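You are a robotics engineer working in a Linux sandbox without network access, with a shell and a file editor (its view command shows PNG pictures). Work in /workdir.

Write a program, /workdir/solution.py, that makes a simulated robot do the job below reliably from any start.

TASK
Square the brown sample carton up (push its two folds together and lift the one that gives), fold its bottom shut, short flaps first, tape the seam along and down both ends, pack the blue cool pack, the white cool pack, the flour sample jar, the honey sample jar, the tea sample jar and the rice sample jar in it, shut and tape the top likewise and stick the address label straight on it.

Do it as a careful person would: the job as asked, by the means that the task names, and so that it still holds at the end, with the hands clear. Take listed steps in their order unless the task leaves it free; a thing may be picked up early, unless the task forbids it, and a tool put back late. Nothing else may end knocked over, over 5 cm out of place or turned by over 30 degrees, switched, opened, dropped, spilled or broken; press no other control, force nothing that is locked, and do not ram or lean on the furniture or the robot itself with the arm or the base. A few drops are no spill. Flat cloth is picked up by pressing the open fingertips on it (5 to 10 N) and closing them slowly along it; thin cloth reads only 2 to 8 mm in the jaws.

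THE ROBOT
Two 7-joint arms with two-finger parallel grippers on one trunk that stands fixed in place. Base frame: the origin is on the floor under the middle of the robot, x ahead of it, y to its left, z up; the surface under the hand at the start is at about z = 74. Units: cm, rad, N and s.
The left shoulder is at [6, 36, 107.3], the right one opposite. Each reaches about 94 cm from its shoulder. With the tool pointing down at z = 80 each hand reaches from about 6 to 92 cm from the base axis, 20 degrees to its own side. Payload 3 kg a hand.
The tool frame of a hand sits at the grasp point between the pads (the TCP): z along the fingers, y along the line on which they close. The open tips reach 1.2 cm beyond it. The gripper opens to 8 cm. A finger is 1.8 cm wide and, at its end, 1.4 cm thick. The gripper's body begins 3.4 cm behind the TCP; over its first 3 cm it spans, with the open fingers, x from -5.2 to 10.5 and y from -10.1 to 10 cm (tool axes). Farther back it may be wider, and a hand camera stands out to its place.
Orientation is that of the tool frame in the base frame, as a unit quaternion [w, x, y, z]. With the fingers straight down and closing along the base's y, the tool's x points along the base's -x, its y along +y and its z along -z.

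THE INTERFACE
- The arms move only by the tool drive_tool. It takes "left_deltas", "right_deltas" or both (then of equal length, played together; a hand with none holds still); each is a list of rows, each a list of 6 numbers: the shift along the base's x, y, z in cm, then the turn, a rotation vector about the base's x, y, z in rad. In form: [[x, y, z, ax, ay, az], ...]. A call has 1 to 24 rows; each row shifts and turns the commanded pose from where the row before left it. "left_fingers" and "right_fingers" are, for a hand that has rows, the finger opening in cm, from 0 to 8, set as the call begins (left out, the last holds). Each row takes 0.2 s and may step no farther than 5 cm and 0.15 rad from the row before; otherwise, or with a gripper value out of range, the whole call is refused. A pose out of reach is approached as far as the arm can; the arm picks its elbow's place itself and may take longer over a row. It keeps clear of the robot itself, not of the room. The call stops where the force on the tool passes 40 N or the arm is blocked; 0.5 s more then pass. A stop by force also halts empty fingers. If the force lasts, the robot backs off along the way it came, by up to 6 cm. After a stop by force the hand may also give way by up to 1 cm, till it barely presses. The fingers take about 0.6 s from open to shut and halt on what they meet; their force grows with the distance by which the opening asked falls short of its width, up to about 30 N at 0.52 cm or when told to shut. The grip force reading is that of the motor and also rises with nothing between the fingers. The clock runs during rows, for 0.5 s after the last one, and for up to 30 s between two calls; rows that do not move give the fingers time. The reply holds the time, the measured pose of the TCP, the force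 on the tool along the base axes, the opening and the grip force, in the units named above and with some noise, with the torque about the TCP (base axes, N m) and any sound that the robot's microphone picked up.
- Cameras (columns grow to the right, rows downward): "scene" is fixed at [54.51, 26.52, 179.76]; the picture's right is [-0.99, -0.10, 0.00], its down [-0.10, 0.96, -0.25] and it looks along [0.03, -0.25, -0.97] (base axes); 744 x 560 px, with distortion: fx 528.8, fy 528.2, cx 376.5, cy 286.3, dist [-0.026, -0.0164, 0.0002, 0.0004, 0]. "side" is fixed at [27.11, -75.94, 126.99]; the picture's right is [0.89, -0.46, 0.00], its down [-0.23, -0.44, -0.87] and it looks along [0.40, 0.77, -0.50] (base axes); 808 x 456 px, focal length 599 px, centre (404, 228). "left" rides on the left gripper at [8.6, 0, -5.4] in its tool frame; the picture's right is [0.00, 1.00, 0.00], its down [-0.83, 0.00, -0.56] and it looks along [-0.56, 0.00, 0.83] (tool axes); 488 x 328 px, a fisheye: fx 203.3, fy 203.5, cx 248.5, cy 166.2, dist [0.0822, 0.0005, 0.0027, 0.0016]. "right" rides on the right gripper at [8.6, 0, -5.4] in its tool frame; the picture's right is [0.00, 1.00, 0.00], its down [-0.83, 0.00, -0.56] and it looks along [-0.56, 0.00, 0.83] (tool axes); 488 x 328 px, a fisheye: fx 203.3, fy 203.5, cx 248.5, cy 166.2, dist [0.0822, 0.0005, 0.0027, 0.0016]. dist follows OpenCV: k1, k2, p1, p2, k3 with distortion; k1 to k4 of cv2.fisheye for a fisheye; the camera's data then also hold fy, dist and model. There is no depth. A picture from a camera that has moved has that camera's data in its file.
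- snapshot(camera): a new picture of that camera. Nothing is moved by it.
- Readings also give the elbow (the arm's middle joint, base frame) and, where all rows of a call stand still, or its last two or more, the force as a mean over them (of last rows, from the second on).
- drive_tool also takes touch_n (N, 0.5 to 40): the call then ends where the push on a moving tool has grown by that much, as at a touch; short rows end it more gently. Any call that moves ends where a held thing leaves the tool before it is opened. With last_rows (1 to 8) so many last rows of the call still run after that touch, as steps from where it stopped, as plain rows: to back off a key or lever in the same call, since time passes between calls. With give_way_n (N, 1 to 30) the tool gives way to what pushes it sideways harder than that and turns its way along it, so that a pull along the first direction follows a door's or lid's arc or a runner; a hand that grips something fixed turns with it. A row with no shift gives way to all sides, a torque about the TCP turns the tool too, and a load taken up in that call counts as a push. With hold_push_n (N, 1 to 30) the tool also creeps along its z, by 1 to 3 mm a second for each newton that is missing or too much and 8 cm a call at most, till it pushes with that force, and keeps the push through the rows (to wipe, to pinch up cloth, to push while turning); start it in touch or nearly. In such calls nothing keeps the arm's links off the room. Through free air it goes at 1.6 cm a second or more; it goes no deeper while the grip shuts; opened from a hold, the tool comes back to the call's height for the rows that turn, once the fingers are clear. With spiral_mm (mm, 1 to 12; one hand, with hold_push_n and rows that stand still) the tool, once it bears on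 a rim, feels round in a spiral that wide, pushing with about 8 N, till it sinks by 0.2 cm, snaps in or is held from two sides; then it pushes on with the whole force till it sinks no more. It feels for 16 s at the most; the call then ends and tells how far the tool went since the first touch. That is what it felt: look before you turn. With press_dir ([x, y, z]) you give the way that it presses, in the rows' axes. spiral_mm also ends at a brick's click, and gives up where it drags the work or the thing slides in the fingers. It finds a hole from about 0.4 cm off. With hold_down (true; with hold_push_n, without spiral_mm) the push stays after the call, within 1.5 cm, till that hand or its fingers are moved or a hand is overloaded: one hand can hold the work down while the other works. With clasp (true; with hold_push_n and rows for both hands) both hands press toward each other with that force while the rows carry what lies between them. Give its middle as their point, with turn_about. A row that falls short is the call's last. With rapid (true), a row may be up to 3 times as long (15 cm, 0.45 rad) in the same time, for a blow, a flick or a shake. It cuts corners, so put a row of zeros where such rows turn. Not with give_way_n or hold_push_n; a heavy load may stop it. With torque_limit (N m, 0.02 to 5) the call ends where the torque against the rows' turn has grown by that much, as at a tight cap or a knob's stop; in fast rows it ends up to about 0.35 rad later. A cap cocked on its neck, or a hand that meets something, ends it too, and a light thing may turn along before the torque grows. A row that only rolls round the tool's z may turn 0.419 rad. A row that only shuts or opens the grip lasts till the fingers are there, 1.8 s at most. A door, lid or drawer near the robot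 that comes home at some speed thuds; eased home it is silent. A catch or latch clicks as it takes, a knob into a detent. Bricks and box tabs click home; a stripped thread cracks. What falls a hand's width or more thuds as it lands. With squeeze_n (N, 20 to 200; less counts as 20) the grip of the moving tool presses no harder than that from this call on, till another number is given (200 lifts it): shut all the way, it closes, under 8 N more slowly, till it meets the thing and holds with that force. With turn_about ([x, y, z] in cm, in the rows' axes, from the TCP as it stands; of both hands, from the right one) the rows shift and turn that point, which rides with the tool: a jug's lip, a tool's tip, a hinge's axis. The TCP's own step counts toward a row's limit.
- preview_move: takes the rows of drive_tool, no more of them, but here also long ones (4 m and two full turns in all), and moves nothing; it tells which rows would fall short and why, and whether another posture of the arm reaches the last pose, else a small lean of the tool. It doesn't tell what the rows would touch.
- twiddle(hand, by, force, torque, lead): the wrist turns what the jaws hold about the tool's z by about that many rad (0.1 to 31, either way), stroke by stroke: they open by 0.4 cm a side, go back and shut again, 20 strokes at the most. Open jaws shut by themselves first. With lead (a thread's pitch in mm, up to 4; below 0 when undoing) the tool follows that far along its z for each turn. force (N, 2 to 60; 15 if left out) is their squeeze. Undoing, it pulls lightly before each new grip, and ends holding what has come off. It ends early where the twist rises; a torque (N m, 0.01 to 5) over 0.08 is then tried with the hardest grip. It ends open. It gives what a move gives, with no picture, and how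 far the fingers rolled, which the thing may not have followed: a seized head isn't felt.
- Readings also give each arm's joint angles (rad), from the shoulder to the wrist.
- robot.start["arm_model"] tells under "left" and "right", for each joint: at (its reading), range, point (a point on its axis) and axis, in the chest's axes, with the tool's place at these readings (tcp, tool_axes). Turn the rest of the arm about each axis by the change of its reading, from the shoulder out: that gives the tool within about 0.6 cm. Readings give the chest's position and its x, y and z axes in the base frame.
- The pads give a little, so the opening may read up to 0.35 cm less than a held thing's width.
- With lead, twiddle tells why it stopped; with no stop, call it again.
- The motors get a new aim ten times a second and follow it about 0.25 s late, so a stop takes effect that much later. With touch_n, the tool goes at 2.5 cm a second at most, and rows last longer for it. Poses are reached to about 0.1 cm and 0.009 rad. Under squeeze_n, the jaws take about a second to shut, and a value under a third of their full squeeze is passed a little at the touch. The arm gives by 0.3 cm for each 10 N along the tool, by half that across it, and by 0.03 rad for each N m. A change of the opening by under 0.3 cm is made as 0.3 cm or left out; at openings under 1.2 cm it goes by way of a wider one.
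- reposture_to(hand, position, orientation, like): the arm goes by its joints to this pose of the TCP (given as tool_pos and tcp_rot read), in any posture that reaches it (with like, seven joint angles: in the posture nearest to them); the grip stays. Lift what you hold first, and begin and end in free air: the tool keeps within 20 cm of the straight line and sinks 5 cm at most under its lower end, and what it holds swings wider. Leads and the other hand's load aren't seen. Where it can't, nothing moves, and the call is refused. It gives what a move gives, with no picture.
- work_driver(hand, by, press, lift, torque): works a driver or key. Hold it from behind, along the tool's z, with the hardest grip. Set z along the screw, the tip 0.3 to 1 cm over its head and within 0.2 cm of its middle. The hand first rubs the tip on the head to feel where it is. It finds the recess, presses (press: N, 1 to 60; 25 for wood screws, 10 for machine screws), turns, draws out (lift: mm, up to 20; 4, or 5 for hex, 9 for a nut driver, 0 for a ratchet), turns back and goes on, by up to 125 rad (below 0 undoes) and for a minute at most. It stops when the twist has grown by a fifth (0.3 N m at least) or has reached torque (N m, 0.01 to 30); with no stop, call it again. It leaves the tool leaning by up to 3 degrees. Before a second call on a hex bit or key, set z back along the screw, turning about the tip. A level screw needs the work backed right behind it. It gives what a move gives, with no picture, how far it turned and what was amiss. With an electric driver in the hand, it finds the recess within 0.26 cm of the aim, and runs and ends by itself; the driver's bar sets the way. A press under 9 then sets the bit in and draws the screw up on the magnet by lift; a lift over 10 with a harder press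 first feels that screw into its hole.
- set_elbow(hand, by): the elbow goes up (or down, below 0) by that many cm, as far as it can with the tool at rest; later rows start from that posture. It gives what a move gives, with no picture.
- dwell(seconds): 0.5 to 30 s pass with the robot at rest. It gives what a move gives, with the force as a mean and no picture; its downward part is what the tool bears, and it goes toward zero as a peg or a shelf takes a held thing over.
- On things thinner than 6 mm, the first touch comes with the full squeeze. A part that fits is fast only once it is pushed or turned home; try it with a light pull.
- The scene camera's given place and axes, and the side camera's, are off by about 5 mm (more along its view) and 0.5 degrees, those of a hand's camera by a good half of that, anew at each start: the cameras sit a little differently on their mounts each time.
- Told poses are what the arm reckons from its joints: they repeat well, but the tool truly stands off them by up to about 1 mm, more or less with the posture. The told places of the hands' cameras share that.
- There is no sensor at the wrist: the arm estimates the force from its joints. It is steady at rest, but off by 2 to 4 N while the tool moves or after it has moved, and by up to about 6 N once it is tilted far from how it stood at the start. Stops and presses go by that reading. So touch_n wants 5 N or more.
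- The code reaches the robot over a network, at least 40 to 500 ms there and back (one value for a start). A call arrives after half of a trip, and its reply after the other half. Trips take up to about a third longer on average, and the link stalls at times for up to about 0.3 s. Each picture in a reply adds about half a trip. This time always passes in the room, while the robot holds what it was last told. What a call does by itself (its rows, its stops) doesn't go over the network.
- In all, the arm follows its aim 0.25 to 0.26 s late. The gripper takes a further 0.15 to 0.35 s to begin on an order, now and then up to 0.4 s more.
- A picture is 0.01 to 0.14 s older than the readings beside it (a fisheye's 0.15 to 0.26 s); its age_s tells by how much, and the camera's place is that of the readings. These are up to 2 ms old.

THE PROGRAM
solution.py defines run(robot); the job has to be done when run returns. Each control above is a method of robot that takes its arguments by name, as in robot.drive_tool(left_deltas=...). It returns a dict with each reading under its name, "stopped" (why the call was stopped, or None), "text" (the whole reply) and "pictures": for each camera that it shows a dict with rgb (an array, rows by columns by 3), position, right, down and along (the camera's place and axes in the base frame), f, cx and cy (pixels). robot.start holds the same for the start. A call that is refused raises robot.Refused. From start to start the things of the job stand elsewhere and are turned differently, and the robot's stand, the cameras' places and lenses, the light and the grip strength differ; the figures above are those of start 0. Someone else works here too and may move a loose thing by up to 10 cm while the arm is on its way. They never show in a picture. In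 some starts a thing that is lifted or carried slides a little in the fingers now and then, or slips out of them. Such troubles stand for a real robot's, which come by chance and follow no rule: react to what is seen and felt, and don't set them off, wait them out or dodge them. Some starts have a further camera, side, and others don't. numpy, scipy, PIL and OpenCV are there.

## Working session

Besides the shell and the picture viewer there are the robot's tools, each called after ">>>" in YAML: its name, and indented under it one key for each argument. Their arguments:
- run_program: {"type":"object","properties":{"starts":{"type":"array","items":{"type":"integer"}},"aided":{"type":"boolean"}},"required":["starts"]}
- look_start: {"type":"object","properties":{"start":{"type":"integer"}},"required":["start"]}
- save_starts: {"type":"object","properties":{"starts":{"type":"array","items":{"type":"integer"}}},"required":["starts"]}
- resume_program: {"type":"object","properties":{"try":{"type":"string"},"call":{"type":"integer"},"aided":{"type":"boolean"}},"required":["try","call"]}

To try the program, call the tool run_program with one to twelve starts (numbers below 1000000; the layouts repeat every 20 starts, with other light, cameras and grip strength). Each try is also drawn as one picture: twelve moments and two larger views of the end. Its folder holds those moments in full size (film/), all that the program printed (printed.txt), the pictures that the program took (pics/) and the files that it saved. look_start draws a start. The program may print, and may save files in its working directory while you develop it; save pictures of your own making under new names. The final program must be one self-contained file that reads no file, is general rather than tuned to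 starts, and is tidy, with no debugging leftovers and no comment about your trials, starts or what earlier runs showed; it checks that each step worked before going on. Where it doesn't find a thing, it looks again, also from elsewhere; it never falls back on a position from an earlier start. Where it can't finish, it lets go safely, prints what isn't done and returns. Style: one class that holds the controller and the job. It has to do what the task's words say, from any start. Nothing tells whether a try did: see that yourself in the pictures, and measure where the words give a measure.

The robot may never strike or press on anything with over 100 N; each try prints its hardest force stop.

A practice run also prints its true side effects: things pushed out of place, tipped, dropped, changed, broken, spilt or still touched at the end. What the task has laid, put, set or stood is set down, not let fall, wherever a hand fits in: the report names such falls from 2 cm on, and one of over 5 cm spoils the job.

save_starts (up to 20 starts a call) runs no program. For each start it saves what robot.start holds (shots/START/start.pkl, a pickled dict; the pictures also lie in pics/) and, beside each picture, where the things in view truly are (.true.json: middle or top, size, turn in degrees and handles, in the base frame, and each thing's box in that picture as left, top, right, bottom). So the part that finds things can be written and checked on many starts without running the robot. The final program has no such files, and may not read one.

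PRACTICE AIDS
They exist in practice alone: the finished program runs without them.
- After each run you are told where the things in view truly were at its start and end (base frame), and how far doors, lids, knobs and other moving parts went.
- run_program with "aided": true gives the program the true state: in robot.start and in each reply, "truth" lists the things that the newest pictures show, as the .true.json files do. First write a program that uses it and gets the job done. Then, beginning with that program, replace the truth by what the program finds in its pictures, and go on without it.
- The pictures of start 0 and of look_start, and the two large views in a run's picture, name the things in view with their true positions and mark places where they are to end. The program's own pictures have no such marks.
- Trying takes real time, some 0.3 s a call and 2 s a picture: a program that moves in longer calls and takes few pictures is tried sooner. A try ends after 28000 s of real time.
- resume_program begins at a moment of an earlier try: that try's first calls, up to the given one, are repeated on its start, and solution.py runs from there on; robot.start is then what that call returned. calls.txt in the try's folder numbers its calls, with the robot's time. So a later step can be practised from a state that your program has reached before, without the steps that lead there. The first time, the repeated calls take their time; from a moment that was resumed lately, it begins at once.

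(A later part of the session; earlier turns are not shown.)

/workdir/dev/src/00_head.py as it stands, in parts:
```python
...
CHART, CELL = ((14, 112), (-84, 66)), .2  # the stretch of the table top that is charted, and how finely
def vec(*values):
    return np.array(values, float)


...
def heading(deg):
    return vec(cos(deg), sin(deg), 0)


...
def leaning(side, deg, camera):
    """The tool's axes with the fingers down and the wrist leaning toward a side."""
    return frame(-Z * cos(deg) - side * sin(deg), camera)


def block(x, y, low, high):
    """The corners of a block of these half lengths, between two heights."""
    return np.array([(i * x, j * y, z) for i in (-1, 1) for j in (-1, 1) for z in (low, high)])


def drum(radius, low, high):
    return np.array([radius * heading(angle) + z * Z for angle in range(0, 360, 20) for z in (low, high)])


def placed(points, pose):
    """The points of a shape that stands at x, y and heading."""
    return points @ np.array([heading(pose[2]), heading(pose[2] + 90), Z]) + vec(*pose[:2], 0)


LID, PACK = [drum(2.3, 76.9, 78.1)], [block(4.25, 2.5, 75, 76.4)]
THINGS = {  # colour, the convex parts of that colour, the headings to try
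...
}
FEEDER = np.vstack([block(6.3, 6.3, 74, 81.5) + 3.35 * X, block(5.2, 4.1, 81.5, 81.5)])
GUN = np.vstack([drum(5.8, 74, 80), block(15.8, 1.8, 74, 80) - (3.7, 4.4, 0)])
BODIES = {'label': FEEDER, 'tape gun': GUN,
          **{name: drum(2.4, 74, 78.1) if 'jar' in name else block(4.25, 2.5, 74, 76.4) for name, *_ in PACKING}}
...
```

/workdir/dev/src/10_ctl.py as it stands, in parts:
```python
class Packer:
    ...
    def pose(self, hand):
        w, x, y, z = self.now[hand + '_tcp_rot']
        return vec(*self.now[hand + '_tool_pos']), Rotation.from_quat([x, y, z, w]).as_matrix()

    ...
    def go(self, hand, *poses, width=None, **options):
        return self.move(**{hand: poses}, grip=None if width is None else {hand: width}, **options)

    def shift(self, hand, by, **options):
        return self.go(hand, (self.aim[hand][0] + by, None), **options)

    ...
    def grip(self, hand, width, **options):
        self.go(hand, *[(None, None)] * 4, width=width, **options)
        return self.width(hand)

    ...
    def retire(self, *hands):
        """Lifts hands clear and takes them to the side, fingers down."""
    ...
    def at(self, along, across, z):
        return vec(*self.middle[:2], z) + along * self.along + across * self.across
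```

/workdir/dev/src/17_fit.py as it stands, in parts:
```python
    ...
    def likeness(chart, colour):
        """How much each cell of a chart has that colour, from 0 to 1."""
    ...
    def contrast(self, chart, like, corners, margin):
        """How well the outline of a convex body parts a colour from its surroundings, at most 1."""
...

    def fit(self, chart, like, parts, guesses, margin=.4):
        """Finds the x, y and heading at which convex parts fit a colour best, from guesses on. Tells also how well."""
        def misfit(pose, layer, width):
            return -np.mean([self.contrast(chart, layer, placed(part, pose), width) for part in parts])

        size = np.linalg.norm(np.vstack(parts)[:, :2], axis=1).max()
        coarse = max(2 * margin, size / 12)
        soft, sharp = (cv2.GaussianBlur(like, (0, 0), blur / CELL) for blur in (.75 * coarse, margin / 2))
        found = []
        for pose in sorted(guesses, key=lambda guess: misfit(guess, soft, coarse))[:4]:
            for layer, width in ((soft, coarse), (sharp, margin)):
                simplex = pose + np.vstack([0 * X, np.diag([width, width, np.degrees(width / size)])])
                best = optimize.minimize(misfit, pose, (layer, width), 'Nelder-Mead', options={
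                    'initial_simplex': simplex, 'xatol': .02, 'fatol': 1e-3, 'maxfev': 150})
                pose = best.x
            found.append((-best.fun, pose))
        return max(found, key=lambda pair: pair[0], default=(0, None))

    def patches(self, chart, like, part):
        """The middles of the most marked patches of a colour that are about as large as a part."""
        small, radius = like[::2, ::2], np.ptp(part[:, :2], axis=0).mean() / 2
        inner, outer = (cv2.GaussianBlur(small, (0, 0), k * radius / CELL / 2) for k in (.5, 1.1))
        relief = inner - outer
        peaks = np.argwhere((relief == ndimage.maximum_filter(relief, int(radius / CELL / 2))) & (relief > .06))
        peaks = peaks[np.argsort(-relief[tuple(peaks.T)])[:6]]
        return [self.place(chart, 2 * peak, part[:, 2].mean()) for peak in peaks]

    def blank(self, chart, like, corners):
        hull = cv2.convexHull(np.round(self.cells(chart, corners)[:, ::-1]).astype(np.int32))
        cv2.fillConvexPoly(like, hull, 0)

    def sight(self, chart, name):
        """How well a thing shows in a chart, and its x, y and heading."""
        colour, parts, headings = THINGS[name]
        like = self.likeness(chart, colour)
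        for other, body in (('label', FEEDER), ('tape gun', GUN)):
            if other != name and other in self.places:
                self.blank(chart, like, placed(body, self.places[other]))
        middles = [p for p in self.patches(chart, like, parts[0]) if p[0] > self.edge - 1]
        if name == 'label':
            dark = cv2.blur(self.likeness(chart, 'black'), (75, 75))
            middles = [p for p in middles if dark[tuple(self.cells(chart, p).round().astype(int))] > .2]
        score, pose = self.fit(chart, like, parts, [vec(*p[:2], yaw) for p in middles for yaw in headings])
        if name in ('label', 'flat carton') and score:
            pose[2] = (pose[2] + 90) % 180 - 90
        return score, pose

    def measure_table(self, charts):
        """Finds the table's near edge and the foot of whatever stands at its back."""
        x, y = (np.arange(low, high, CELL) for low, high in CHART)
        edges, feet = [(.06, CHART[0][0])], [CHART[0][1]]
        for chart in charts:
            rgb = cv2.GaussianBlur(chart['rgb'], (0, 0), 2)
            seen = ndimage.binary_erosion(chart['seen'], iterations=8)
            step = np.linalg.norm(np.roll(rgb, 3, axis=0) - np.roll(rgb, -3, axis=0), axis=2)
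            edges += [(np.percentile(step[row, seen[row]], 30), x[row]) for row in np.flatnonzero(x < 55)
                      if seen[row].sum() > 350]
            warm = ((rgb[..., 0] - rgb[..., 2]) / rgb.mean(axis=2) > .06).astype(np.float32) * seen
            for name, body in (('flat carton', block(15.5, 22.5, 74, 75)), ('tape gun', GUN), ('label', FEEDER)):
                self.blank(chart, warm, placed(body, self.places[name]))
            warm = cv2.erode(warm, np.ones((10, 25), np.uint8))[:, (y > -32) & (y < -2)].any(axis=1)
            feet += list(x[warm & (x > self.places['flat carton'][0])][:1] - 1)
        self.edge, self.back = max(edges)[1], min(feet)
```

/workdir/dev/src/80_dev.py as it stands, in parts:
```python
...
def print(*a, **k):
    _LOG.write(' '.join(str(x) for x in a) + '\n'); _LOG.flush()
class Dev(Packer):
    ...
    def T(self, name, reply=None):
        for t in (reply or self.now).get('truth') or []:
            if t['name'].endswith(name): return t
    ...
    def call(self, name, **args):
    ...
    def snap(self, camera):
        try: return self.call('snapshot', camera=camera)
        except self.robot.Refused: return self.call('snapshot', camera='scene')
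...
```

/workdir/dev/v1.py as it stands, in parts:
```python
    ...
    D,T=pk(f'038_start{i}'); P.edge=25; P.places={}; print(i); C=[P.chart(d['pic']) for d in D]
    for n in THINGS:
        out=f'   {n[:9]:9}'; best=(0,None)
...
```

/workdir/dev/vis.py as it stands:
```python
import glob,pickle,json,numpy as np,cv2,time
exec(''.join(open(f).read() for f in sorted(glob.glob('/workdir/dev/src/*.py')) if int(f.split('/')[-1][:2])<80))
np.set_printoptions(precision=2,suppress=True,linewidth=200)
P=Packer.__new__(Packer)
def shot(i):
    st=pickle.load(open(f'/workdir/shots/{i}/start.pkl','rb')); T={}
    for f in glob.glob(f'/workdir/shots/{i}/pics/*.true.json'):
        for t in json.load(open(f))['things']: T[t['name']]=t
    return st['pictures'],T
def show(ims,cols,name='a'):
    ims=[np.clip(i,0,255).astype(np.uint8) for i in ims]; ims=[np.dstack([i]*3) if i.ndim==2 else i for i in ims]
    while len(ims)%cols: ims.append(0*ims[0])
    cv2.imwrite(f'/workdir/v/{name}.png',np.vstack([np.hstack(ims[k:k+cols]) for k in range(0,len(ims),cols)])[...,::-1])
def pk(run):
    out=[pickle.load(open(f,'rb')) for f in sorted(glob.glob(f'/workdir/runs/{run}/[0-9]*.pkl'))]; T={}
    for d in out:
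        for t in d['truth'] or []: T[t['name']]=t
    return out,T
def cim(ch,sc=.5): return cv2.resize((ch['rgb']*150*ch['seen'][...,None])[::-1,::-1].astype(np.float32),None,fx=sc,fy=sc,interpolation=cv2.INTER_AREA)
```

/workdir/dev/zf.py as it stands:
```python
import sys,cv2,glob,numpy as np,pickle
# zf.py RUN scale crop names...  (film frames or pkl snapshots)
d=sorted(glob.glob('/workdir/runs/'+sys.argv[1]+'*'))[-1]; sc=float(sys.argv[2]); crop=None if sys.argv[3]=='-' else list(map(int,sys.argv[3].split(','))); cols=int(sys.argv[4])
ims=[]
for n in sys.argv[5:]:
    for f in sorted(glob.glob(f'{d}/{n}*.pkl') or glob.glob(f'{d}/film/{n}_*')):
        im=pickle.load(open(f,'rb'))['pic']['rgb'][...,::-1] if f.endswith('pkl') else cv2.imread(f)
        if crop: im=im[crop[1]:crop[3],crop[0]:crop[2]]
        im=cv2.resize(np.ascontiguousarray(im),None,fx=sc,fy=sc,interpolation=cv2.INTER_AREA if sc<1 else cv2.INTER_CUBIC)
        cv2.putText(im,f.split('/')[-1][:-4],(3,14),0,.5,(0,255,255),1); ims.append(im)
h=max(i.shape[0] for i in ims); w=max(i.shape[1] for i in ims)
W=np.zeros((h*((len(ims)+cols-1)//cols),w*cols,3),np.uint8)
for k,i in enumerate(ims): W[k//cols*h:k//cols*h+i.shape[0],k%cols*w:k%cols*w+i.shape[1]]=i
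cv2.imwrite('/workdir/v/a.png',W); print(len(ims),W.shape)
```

View /workdir/v/a.png

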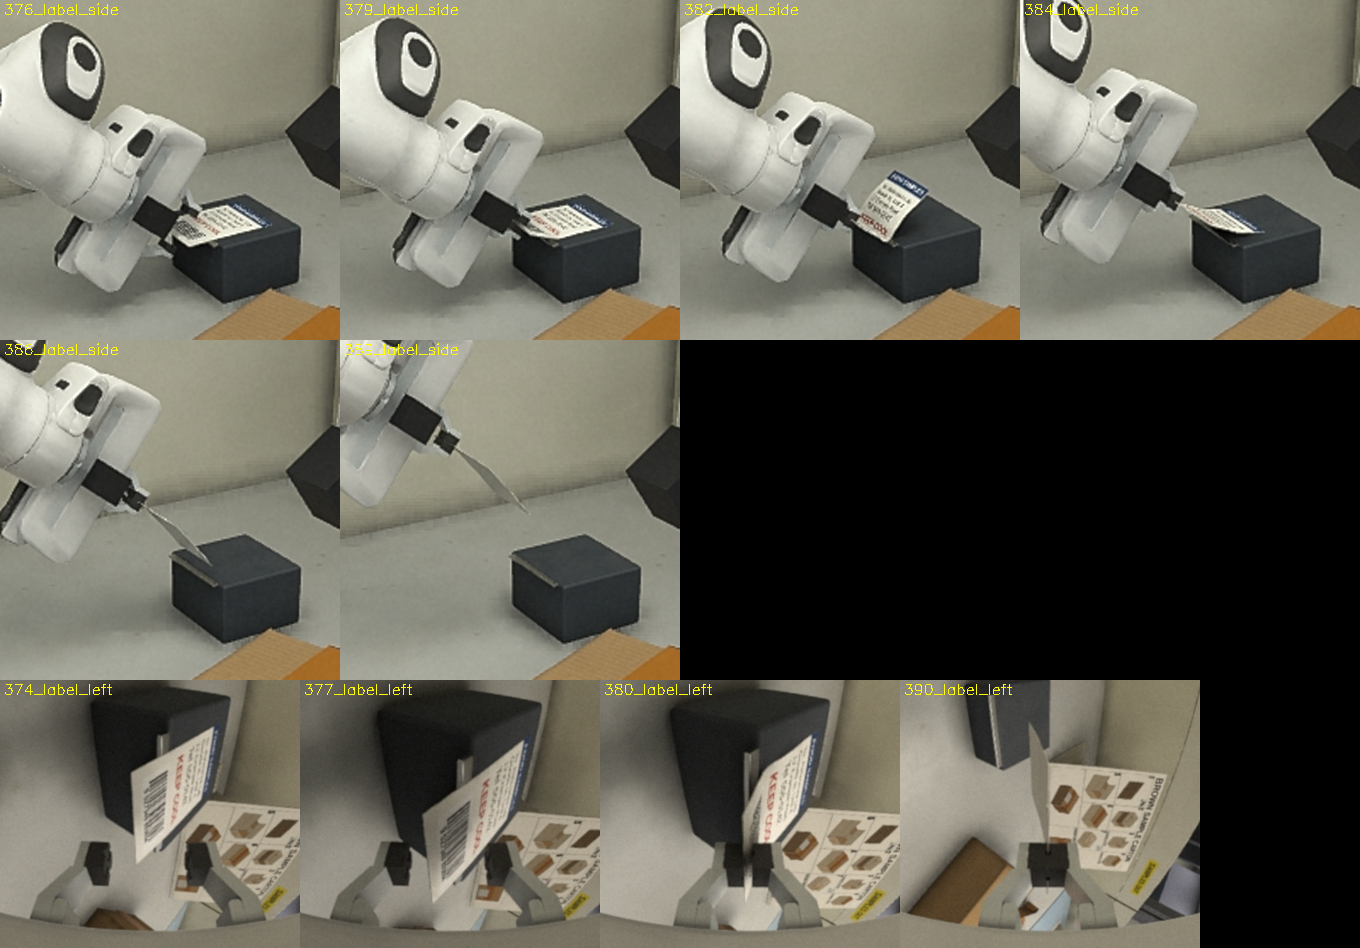

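```bash
cd /workdir/dev; cat > xe.py <<'EOF'
class Dev(Dev):
    def steps(self): return [('label', self.lab), ('lay', self.lay)]
    def L(self):
        r=self.snap('side'); t=self.T('address label',r)
        if t:
            d=vec(*t['centre'])-self.at(0,0,0); print('    ', np.round([d@self.along,d@self.across,d[2]],1),t.get('yaw'),t.get('tilt'),t.get('foot_top_z'))
    def lab(self):
        self.retire('left','right')
        self.go('right',(vec(35,-60,122),None))
        u=heading(0); end=vec(66.3,16.5,81.5); axes=leaning(-u,52,np.cross(Z,u)); z=axes[:,2]
        p=end+1.9*u-1.2*z
        self.call('reposture_to', hand='left', position=(p-5*z+8*Z).tolist(), like=[0,.5,.4,2.3,-2.3,.7,1.], orientation=np.roll(Rotation.from_matrix(axes).as_quat(), 1).tolist())
        self.aim['left']=self.pose('left')
        self.go('left',(p-5*z,axes),(p-3*z,axes),width=4)
        self.go('left',(p,axes),step=1)
        self.go('left',(p+1.2*Z,axes),*[(None,None)]*4,step=.7,width=0); self.L()
        self.shift('left',-1*u+2*Z,step=.4); self.L()
        self.shift('left',-5*u+14*Z,step=1); self.L()
    def lay(self):
        axes=leaning(-self.along,45,self.across)
        def tip(h,back=0.): return self.at(5.7-np.sqrt(9.4**2-min(h,7.9)**2)-back,4.2,self.level+h)-1.2*axes[:,2],axes
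        self.go('left',tip(14),tip(9),step=3,turn=.1); self.L()
        for h in (7.5,6,4.5,3.2,2.4): self.go('left',tip(h),step=.4); self.L()
        self.grip('left',1.5); self.L()
        for b in (1,2,3,5): self.go('left',tip(2.4,b)[0:1]+(None,),step=.3) if 0 else self.go('left',(tip(2.4,b)[0]+.5*b*Z,axes),step=.3); self.L()
EOF
./b from=043:label x=xe.py
```

```text
resume 043_start9 call 369
```

>>> resume_program:
  try: "043_start9"
  call: 369
  aided: true

```text
start 9: the program ran to its end; ended at 729 s after 34 calls; force stops 0; side effects: none; picture: runs/046_start9/film.png
truly, at the start (base frame, cm): brown sample carton middle [59.0, -8.5, 74.2], turned -90.0 degrees; blue cool pack middle [45.9, 35.7, 75.2], turned -120.0 degrees; brown sample carton inside top [54.5, -8.5, 82.8], turned -90.0 degrees; white cool pack middle [57.3, 36.7, 75.2], turned -44.0 degrees; flour sample jar middle [48.5, 10.0, 76.0], turned -102.0 degrees; honey sample jar middle [44.9, 18.2, 76.0], turned 13.0 degrees; tea sample jar middle [57.0, 10.0, 76.0], turned -75.0 degrees; rice sample jar middle [44.9, 26.5, 76.0], turned 106.0 degrees; address label middle [72.0, 16.5, 81.5], turned -90.0 degrees; brown sample carton left bottom flap middle [50.0, -5.0, 74.9], turned to 0.0 degrees (shut 90.0, open 0.0); brown sample carton front bottom flap middle [49.6, -8.5, 74.2], turned to 0.0 degrees (shut 90.0, open 0.0); brown sample carton left wall middle [59.0, -5.0, 74.9], turned to 2.0 degrees (shut 90.0, open 0.0); brown sample carton back bottom flap middle [49.6, -25.5, 75.2], turned to 0.0 degrees (shut 90.0, open 0.0); brown sample carton left top flap middle [68.0, -5.0, 74.9], turned to 0.0 degrees (shut 90.0, open 0.0); brown sample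 carton back wall middle [59.0, -25.5, 75.2], turned to 178.0 degrees (shut 90.0, open 0.0); brown sample carton front top flap middle [68.4, -8.5, 74.2], turned to 0.0 degrees (shut 90.0, open 0.0)
truly, at the end (base frame, cm): brown sample carton middle [53.7, -9.4, 79.2], turned 21.0 degrees; address label middle [56.2, -12.8, 84.5], turned -70.0 degrees; brown sample carton left top flap middle [49.7, -20.2, 83.9], turned to 89.9 degrees (shut 90.0, open 0.0); brown sample carton front top flap middle [55.3, -13.5, 84.3], turned to 90.2 degrees (shut 90.0, open 0.0); brown sample carton left wall middle [45.7, -21.9, 79.2], turned to 88.6 degrees (shut 90.0, open 0.0); brown sample carton back top flap middle [58.8, -21.5, 84.3], turned to 90.0 degrees (shut 90.0, open 0.0); brown sample carton right top flap middle [64.4, -14.7, 83.9], turned to 89.9 degrees (shut 90.0, open 0.0); brown sample carton back wall middle [60.4, -25.5, 79.2], turned to 91.4 degrees (shut 90.0, open 0.0); brown sample carton right wall middle [68.4, -13.1, 79.2], turned to 88.6 degrees (shut 90.0, open 0.0); red tape gun middle [61.2, -52.2, 76.9], turned 10.0 degrees; label feeder middle [74.6, 16.5, 77.7], turned -90.0 degrees
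truly, parts that move: brown sample carton left bottom flap turns from 90 (shut) to 0 (open) degrees: 0 at the start, 0 to 0 on the way, 0 at the end; brown sample carton front bottom flap turns from 90 (shut) to 0 (open) degrees: 0 at the start, 0 to 0 on the way, 0 at the end; brown sample carton left wall turns from 90 (shut) to 0 (open) degrees: 2 at the start, 2 to 88.6 on the way, 88.6 at the end; brown sample carton back bottom flap turns from 90 (shut) to 0 (open) degrees: 0 at the start, 0 to 0 on the way, 0 at the end; brown sample carton left top flap turns from 90 (shut) to 0 (open) degrees: 0 at the start, 0 to 89.9 on the way, 89.9 at the end; brown sample carton back wall turns from 90 (shut) to 0 (open) degrees: 178 at the start, 91.4 to 178 on the way, 91.4 at the end; brown sample carton front top flap turns from 90 (shut) to 0 (open) degrees: 0 at the start, 0 to 90.2 on the way, 90.2 at the end; brown sample carton right top flap turns from 90 (shut) to 0 (open) degrees: 89.9 at the start, 89.9 to 89.9 on the way, 89.9 at the end
```

```bash
cd /workdir/dev; ./lg 220 | sed 's/ ft=90.*rt=90//' | tail -n +7; python3 zf.py 046 1.35 300,140,550,340 4 '*_lay_side'
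```

```text
[374] 702s label L[67.3,16.5,82.2] F[-2,-1,2] w4.0 C[53.9,-9.4,79.2]y21t90
[375] 704s label L[67.3,16.4,84.0] F[-4,-2,10] w0.0 C[53.9,-9.4,79.2]y21t90
     [26.3 26.  82.6] -90.0 0 [81.5, 83.7]
[377] 706s label L[66.3,16.5,85.4] F[0,-1,0] w0.0 C[53.9,-9.4,79.2]y21t90
     [25.1 26.4 83.3] -90.0 17 [81.5, 85.1]
[379] 710s label L[61.4,16.4,99.4] F[1,0,1] w0.0 C[53.9,-9.4,79.2]y21t90
     [19.4 28.6 94.9] -90.0 50 [90.8, 99.1]
== lay at call 380 qL [-0.1  0.1  0.4  2.3 -2.   0.3  0.6] qR [-0.1 -0.7 -0.5  2.2 -0.3  1.5 -0.4]
[381] 713s lay L[55.4,-13.2,94.4] F[-1,-1,2] w0.0 C[53.9,-9.4,79.2]y21t90
     [ 3.4  4.2 89.6] -70.0 55 [85.0, 94.1]
[383] 714s lay L[54.9,-13.3,92.8] F[-1,0,2] w0.0 C[53.9,-9.4,79.2]y21t90
     [ 3.6  4.2 88.5] -70.0 46 [84.5, 92.5]
[385] 716s lay L[53.3,-13.8,91.3] F[0,0,2] w0.0 C[53.9,-9.4,79.2]y21t90
     [ 2.5  4.2 87.7] -70.0 35 [84.5, 91.0]
[387] 718s lay L[52.4,-14.2,89.9] F[-1,-1,1] w0.0 C[53.9,-9.4,79.2]y21t90
     [ 1.8  4.3 87. ] -70.0 25 [84.5, 89.5]
[389] 719s lay L[51.9,-14.4,88.6] F[2,0,0] w0.0 C[53.9,-9.4,79.2]y21t90
     [ 1.4  4.2 86.3] -70.0 13 [84.5, 88.2]
[391] 721s lay L[51.6,-14.5,87.8] F[2,1,1] w0.0 C[53.7,-9.5,79.2]y21t90
     [ 1.1  4.2 86. ] -70.0 2 [84.5, 87.5]
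[393] 722s lay L[51.6,-14.4,87.8] F[0,-1,0] w1.5 C[53.7,-9.4,79.2]y21t90
     [ 0.8  4.2 85.8] -70.0 13 [84.5, 87.1]
[395] 724s lay L[50.7,-14.9,88.3] F[0,0,1] w1.5 C[53.7,-9.4,79.2]y21t90
     [ 0.7  4.2 84.5] -70.0 0 [84.5, 84.5]
[397] 725s lay L[49.8,-15.2,88.8] F[1,-1,0] w1.5 C[53.7,-9.4,79.2]y21t90
     [ 0.7  4.2 84.5] -70.0 0 [84.5, 84.5]
[399] 727s lay L[48.8,-15.6,89.2] F[-1,0,1] w1.5 C[53.7,-9.4,79.2]y21t90
     [ 0.7  4.2 84.5] -70.0 0 [84.5, 84.5]
[401] 729s lay L[47.0,-16.3,90.2] F[0,-1,1] w1.5 C[53.7,-9.4,79.2]y21t90
     [ 0.7  4.2 84.5] -70.0 0 [84.5, 84.5]
11 (810, 1352, 3)
```

View /workdir/v/a.png

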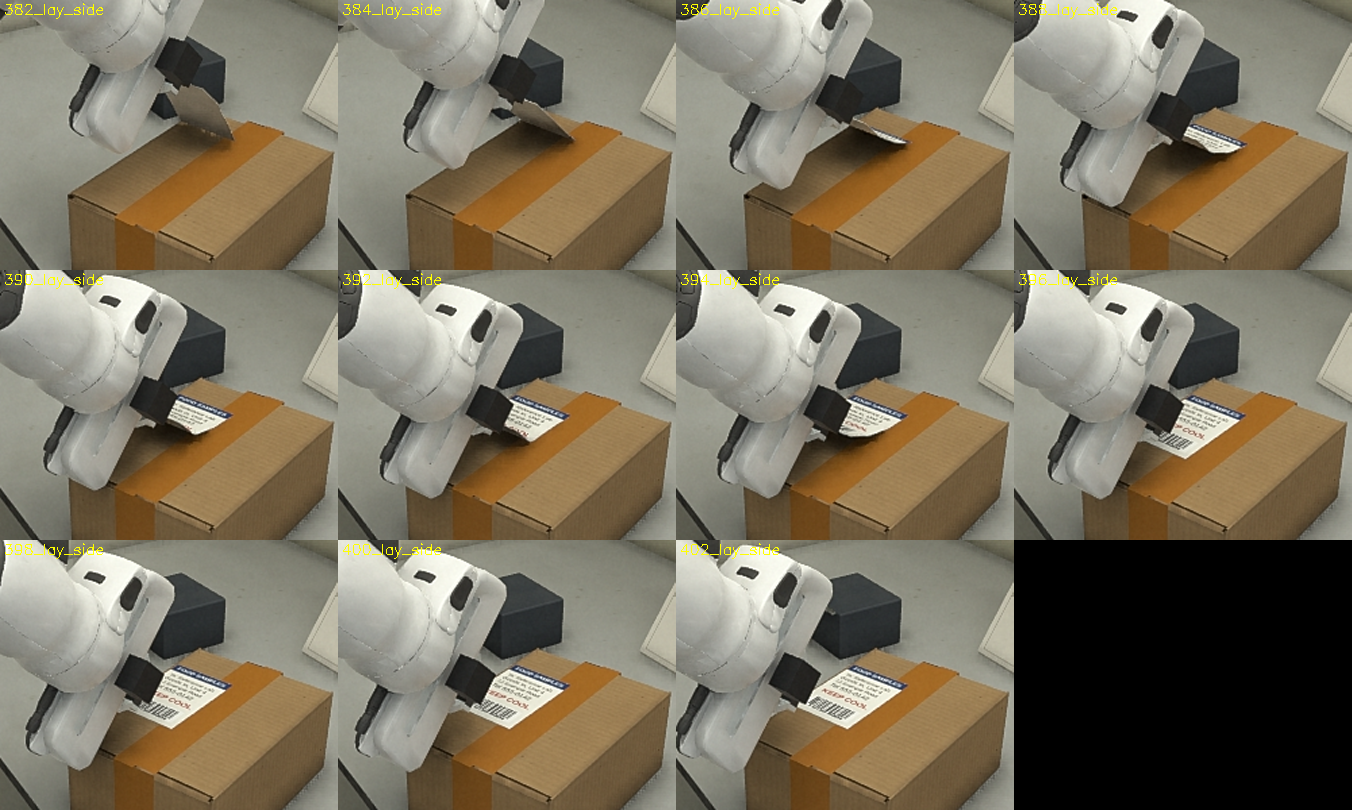

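```bash
cd /workdir/dev; cp xe.py x_label_ok.py; python3 - <<'EOF'
p='/workdir/dev/src/00_head.py'; s=open(p).read()
a=s.index("LID, PACK = "); b=s.index("FEEDER = ")
s=s[:a]+'''LID, PACK = drum(2.3, 76.9, 78.1), block(4.25, 2.5, 75, 76.4)
THINGS = {  # the headings to try, then the convex parts with their colours
    'flat carton': (range(-90, 90, 15), ('brown', block(13.6, 20.55, 74.2, 75))),
    'tape gun': (range(0, 360, 10), ('red', drum(3.3, 79.8, 79.8)), ('orange', drum(5.35, 74.6, 79.5)),
                 ('red', block(6.25, 1.1, 75.2, 78.6) - (12.8, 2.83, 0))),
    'label': (range(-40, 41, 20), ('white', block(3.3, 3.8, 81.5, 81.5) + 1.65 * X),
              ('black', block(5.9, 6, 74.3, 81.4) + 3.35 * X)),
    'blue cool pack': (range(0, 180, 20), ('blue', PACK)),
    'white cool pack': (range(0, 180, 20), ('white', PACK)),
    'flour sample jar': ([0], ('red', LID)),
    'honey sample jar': ([0], ('yellow', LID)),
    'tea sample jar': ([0], ('green', LID)),
    'rice sample jar': ([0], ('black', LID)),
}
'''+s[b:]
open(p,'w').write(s)
p='/workdir/dev/src/17_fit.py'; s=open(p).read()
a=s.index("    def fit("); b=s.index("    def patches")
s=s[:a]+'''    def fit(self, chart, parts, guesses, margin=.4):
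        """Finds, from guesses on, the x, y and heading at which convex parts fit their likenesses best, and how well."""
        def misfit(pose, stage):
            return -np.mean([self.contrast(chart, layers[stage], placed(corners, pose), widths[stage])
                             for layers, corners in blurred])

        size = max(np.linalg.norm(corners[:, :2], axis=1).max() for _, corners in parts)
        widths = max(2 * margin, size / 12), margin
        blurred = [([cv2.GaussianBlur(like, (0, 0), blur / CELL) for blur in (.75 * widths[0], margin / 2)], corners)
                   for like, corners in parts]
        found = []
        for pose in sorted(guesses, key=lambda guess: misfit(guess, 0))[:4]:
            for stage, width in enumerate(widths):
                simplex = pose + np.vstack([0 * X, np.diag([width, width, np.degrees(width / size)])])
                best = optimize.minimize(misfit, pose, (stage,), 'Nelder-Mead', options={
                    'initial_simplex': simplex, 'xatol': .02, 'fatol': 1e-3, 'maxfev': 150})
                pose = best.x
            found.append((-best.fun, pose))
        return max(found, key=lambda pair: pair[0], default=(0, None))

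'''+s[b:]
a=s.index("    def sight("); b=s.index("    def measure_table")
s=s[:a]+'''    def sight(self, chart, name):
        """How well a thing shows in a chart, and its x, y and heading."""
        headings, *parts = THINGS[name]
        parts = [(self.likeness(chart, colour), corners) for colour, corners in parts]
        like, corners = parts[0]
        for other in {'label', 'tape gun'} & set(self.places) - {name}:
            self.blank(chart, like, placed(BODIES[other], self.places[other]))
        guesses = [vec(*(p - placed(corners.mean(axis=0), (0, 0, yaw)))[:2], yaw)
                   for p in self.patches(chart, like, corners) if p[0] > self.edge - 1 for yaw in headings]
        return self.fit(chart, parts, guesses)

'''+s[b:]
open(p,'w').write(s)
EOF
sed -i 's/for n in THINGS:/for n in list(THINGS)[:3]+list(THINGS)[-1:]:/' v1.py; time python3 v1.py
```

```text
0
   flat cart | 0.63 -0.1,-0.0,1 | 0.75 -0.1,-0.1,1 | 0.67 -0.2,-0.1,1 | 0.59 -0.1,0.6,1
   tape gun  | 0.39 -1.1,-0.1,-2 | 0.49 0.3,-0.1,-2 | 0.35 0.1,-0.2,-2 | 0.27 XX58,-58
   label     | 0.14 XX60,30 | 0.62 -0.2,-0.1,-0 | 0.16 XX45,12 | 0.13 XX43,2
   rice samp | 0.72 -0.4,0.4 | 0.71 -0.1,0.1 | 0.75 -0.3,0.1 | 0.75 -0.4,0.5
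   edge 44.79999999999989 back 80.39999999999976 None None
3
   flat cart | 0.64 0.2,0.0,1 | 0.74 -0.5,-1.0,-2 | 0.71 0.3,0.0,0 | 0.58 -0.0,0.7,0
   tape gun  | 0.54 0.8,0.5,-1 | 0.43 -0.9,-1.3,-0 | 0.43 0.8,0.1,2 | 0.53 0.7,0.6,-1
   label     | 0.60 0.1,-0.4,1 | 0.57 -0.0,-1.0,-0 | 0.64 -0.0,-0.2,1 | 0.53 0.1,-0.5,1
   rice samp | 0.73 -0.3,-0.3 | 0.82 0.4,-0.9 | 0.82 -0.3,-0.2 | 0.70 -0.2,-0.3
   edge 30.59999999999994 back 112 None None
4
   flat cart | 0.57 0.4,0.1,-0 | 0.62 -0.6,0.9,0 | 0.58 0.3,0.2,0 | 0.61 0.3,0.3,1
   tape gun  | 0.51 0.7,-0.3,-3 | 0.46 -0.1,1.4,2 | 0.45 0.5,0.2,-3 | 0.46 0.7,-0.0,-1
   label     | 0.56 0.2,-0.9,-0 | 0.62 -0.7,0.8,1 | 0.62 -0.3,-0.5,0 | 0.16 XX58,16
   rice samp | 0.72 -0.1,-0.8 | 0.69 -0.6,0.8 | 0.80 -0.2,-0.5 | 0.75 -0.1,-0.7
   edge 35.39999999999992 back 73.59999999999978 None None
5
   flat cart | 0.62 -0.1,0.1,1 | 0.79 -0.4,0.1,0 | 0.69 -0.1,0.1,1 | 0.63 0.2,0.8,0
   tape gun  | 0.54 0.2,0.1,-2 | 0.49 0.2,-0.2,-0 | 0.46 0.2,0.2,2 | 0.56 0.4,0.2,-1
   label     | 0.55 -0.1,-0.2,1 | 0.56 -0.8,0.2,1 | 0.59 0.1,-0.2,-0 | 0.08 XX34,55
   rice samp | 0.50 -0.0,-0.1 | 0.67 -1.0,0.2 | 0.62 0.1,-0.2 | 0.39 XX50,14
   edge 34.99999999999993 back 112 None None
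6
   flat cart | 0.51 -0.5,0.8,-1 | 0.55 0.6,0.2,1 | 0.53 -0.8,1.1,1 | 0.68 -0.8,0.7,1
   tape gun  | 0.44 -0.3,0.9,-2 | 0.07 XX28,4 | 0.43 -0.4,1.9,-1 | 0.54 -0.3,0.4,-1
   label     | 0.59 0.0,-0.0,1 | 0.66 0.1,0.7,0 | 0.61 -0.0,-0.1,1 | 0.56 0.1,0.1,1
   rice samp | 0.64 0.4,-0.0 | 0.74 0.2,0.4 | 0.64 0.5,-0.1 | 0.70 0.5,0.1
   edge 14 back 65.59999999999981 None None
10
   flat cart | 0.60 -0.3,0.1,1 | 0.76 -0.0,0.2,-0 | 0.72 -0.2,-0.1,1 | 0.61 -0.4,1.1,1
   tape gun  | 0.52 0.4,-0.2,-1 | 0.44 0.3,0.1,0 | 0.48 0.3,-0.8,1 | 0.60 0.4,0.3,-0
   label     | 0.49 0.2,-0.2,1 | 0.67 0.1,0.1,0 | 0.62 0.2,-0.2,0 | 0.12 XX59,60
   rice samp | 0.57 0.2,-0.2 | 0.54 0.0,0.2 | 0.62 0.2,-0.3 | 0.44 0.2,-0.0
   edge 34.59999999999992 back 112 None None
11
   flat cart | 0.61 -0.2,-0.6,0 | 0.65 0.8,-0.1,1 | 0.67 -0.3,-0.4,0 | 0.59 -0.1,0.3,1
   tape gun  | 0.53 0.1,-0.1,-3 | 0.38 1.2,0.5,-0 | 0.48 -0.2,-0.2,0 | 0.56 0.0,0.1,-1
   label     | 0.61 -0.6,0.2,1 | 0.65 0.3,-0.1,1 | 0.66 -0.3,0.2,0 | 0.40 -0.2,0.1,5
   rice samp | 0.71 -0.3,0.1 | 0.74 0.5,-0.2 | 0.77 -0.2,0.2 | 0.76 -0.1,0.2
   edge 14 back 112 None None
15
   flat cart | 0.49 0.2,-0.1,2 | 0.70 -0.5,1.1,1 | 0.57 0.4,-0.4,1 | 0.49 0.1,0.1,2
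   tape gun  | 0.34 -0.8,-0.0,-0 | 0.43 0.0,1.3,-1 | 0.41 0.6,-0.4,-5 | 0.24 XX61,-52
   label     | 0.42 -0.5,-0.9,6 | 0.66 -0.8,0.7,-0 | 0.20 XX45,8 | 0.19 XX45,12
   rice samp | 0.70 -0.4,-0.7 | 0.76 -0.7,0.7 | 0.75 -0.5,-0.5 | 0.74 -0.1,-0.8
   edge 45.19999999999989 back 112 None None
real	0m40.819s
user	0m39.652s
sys	0m0.685s
```

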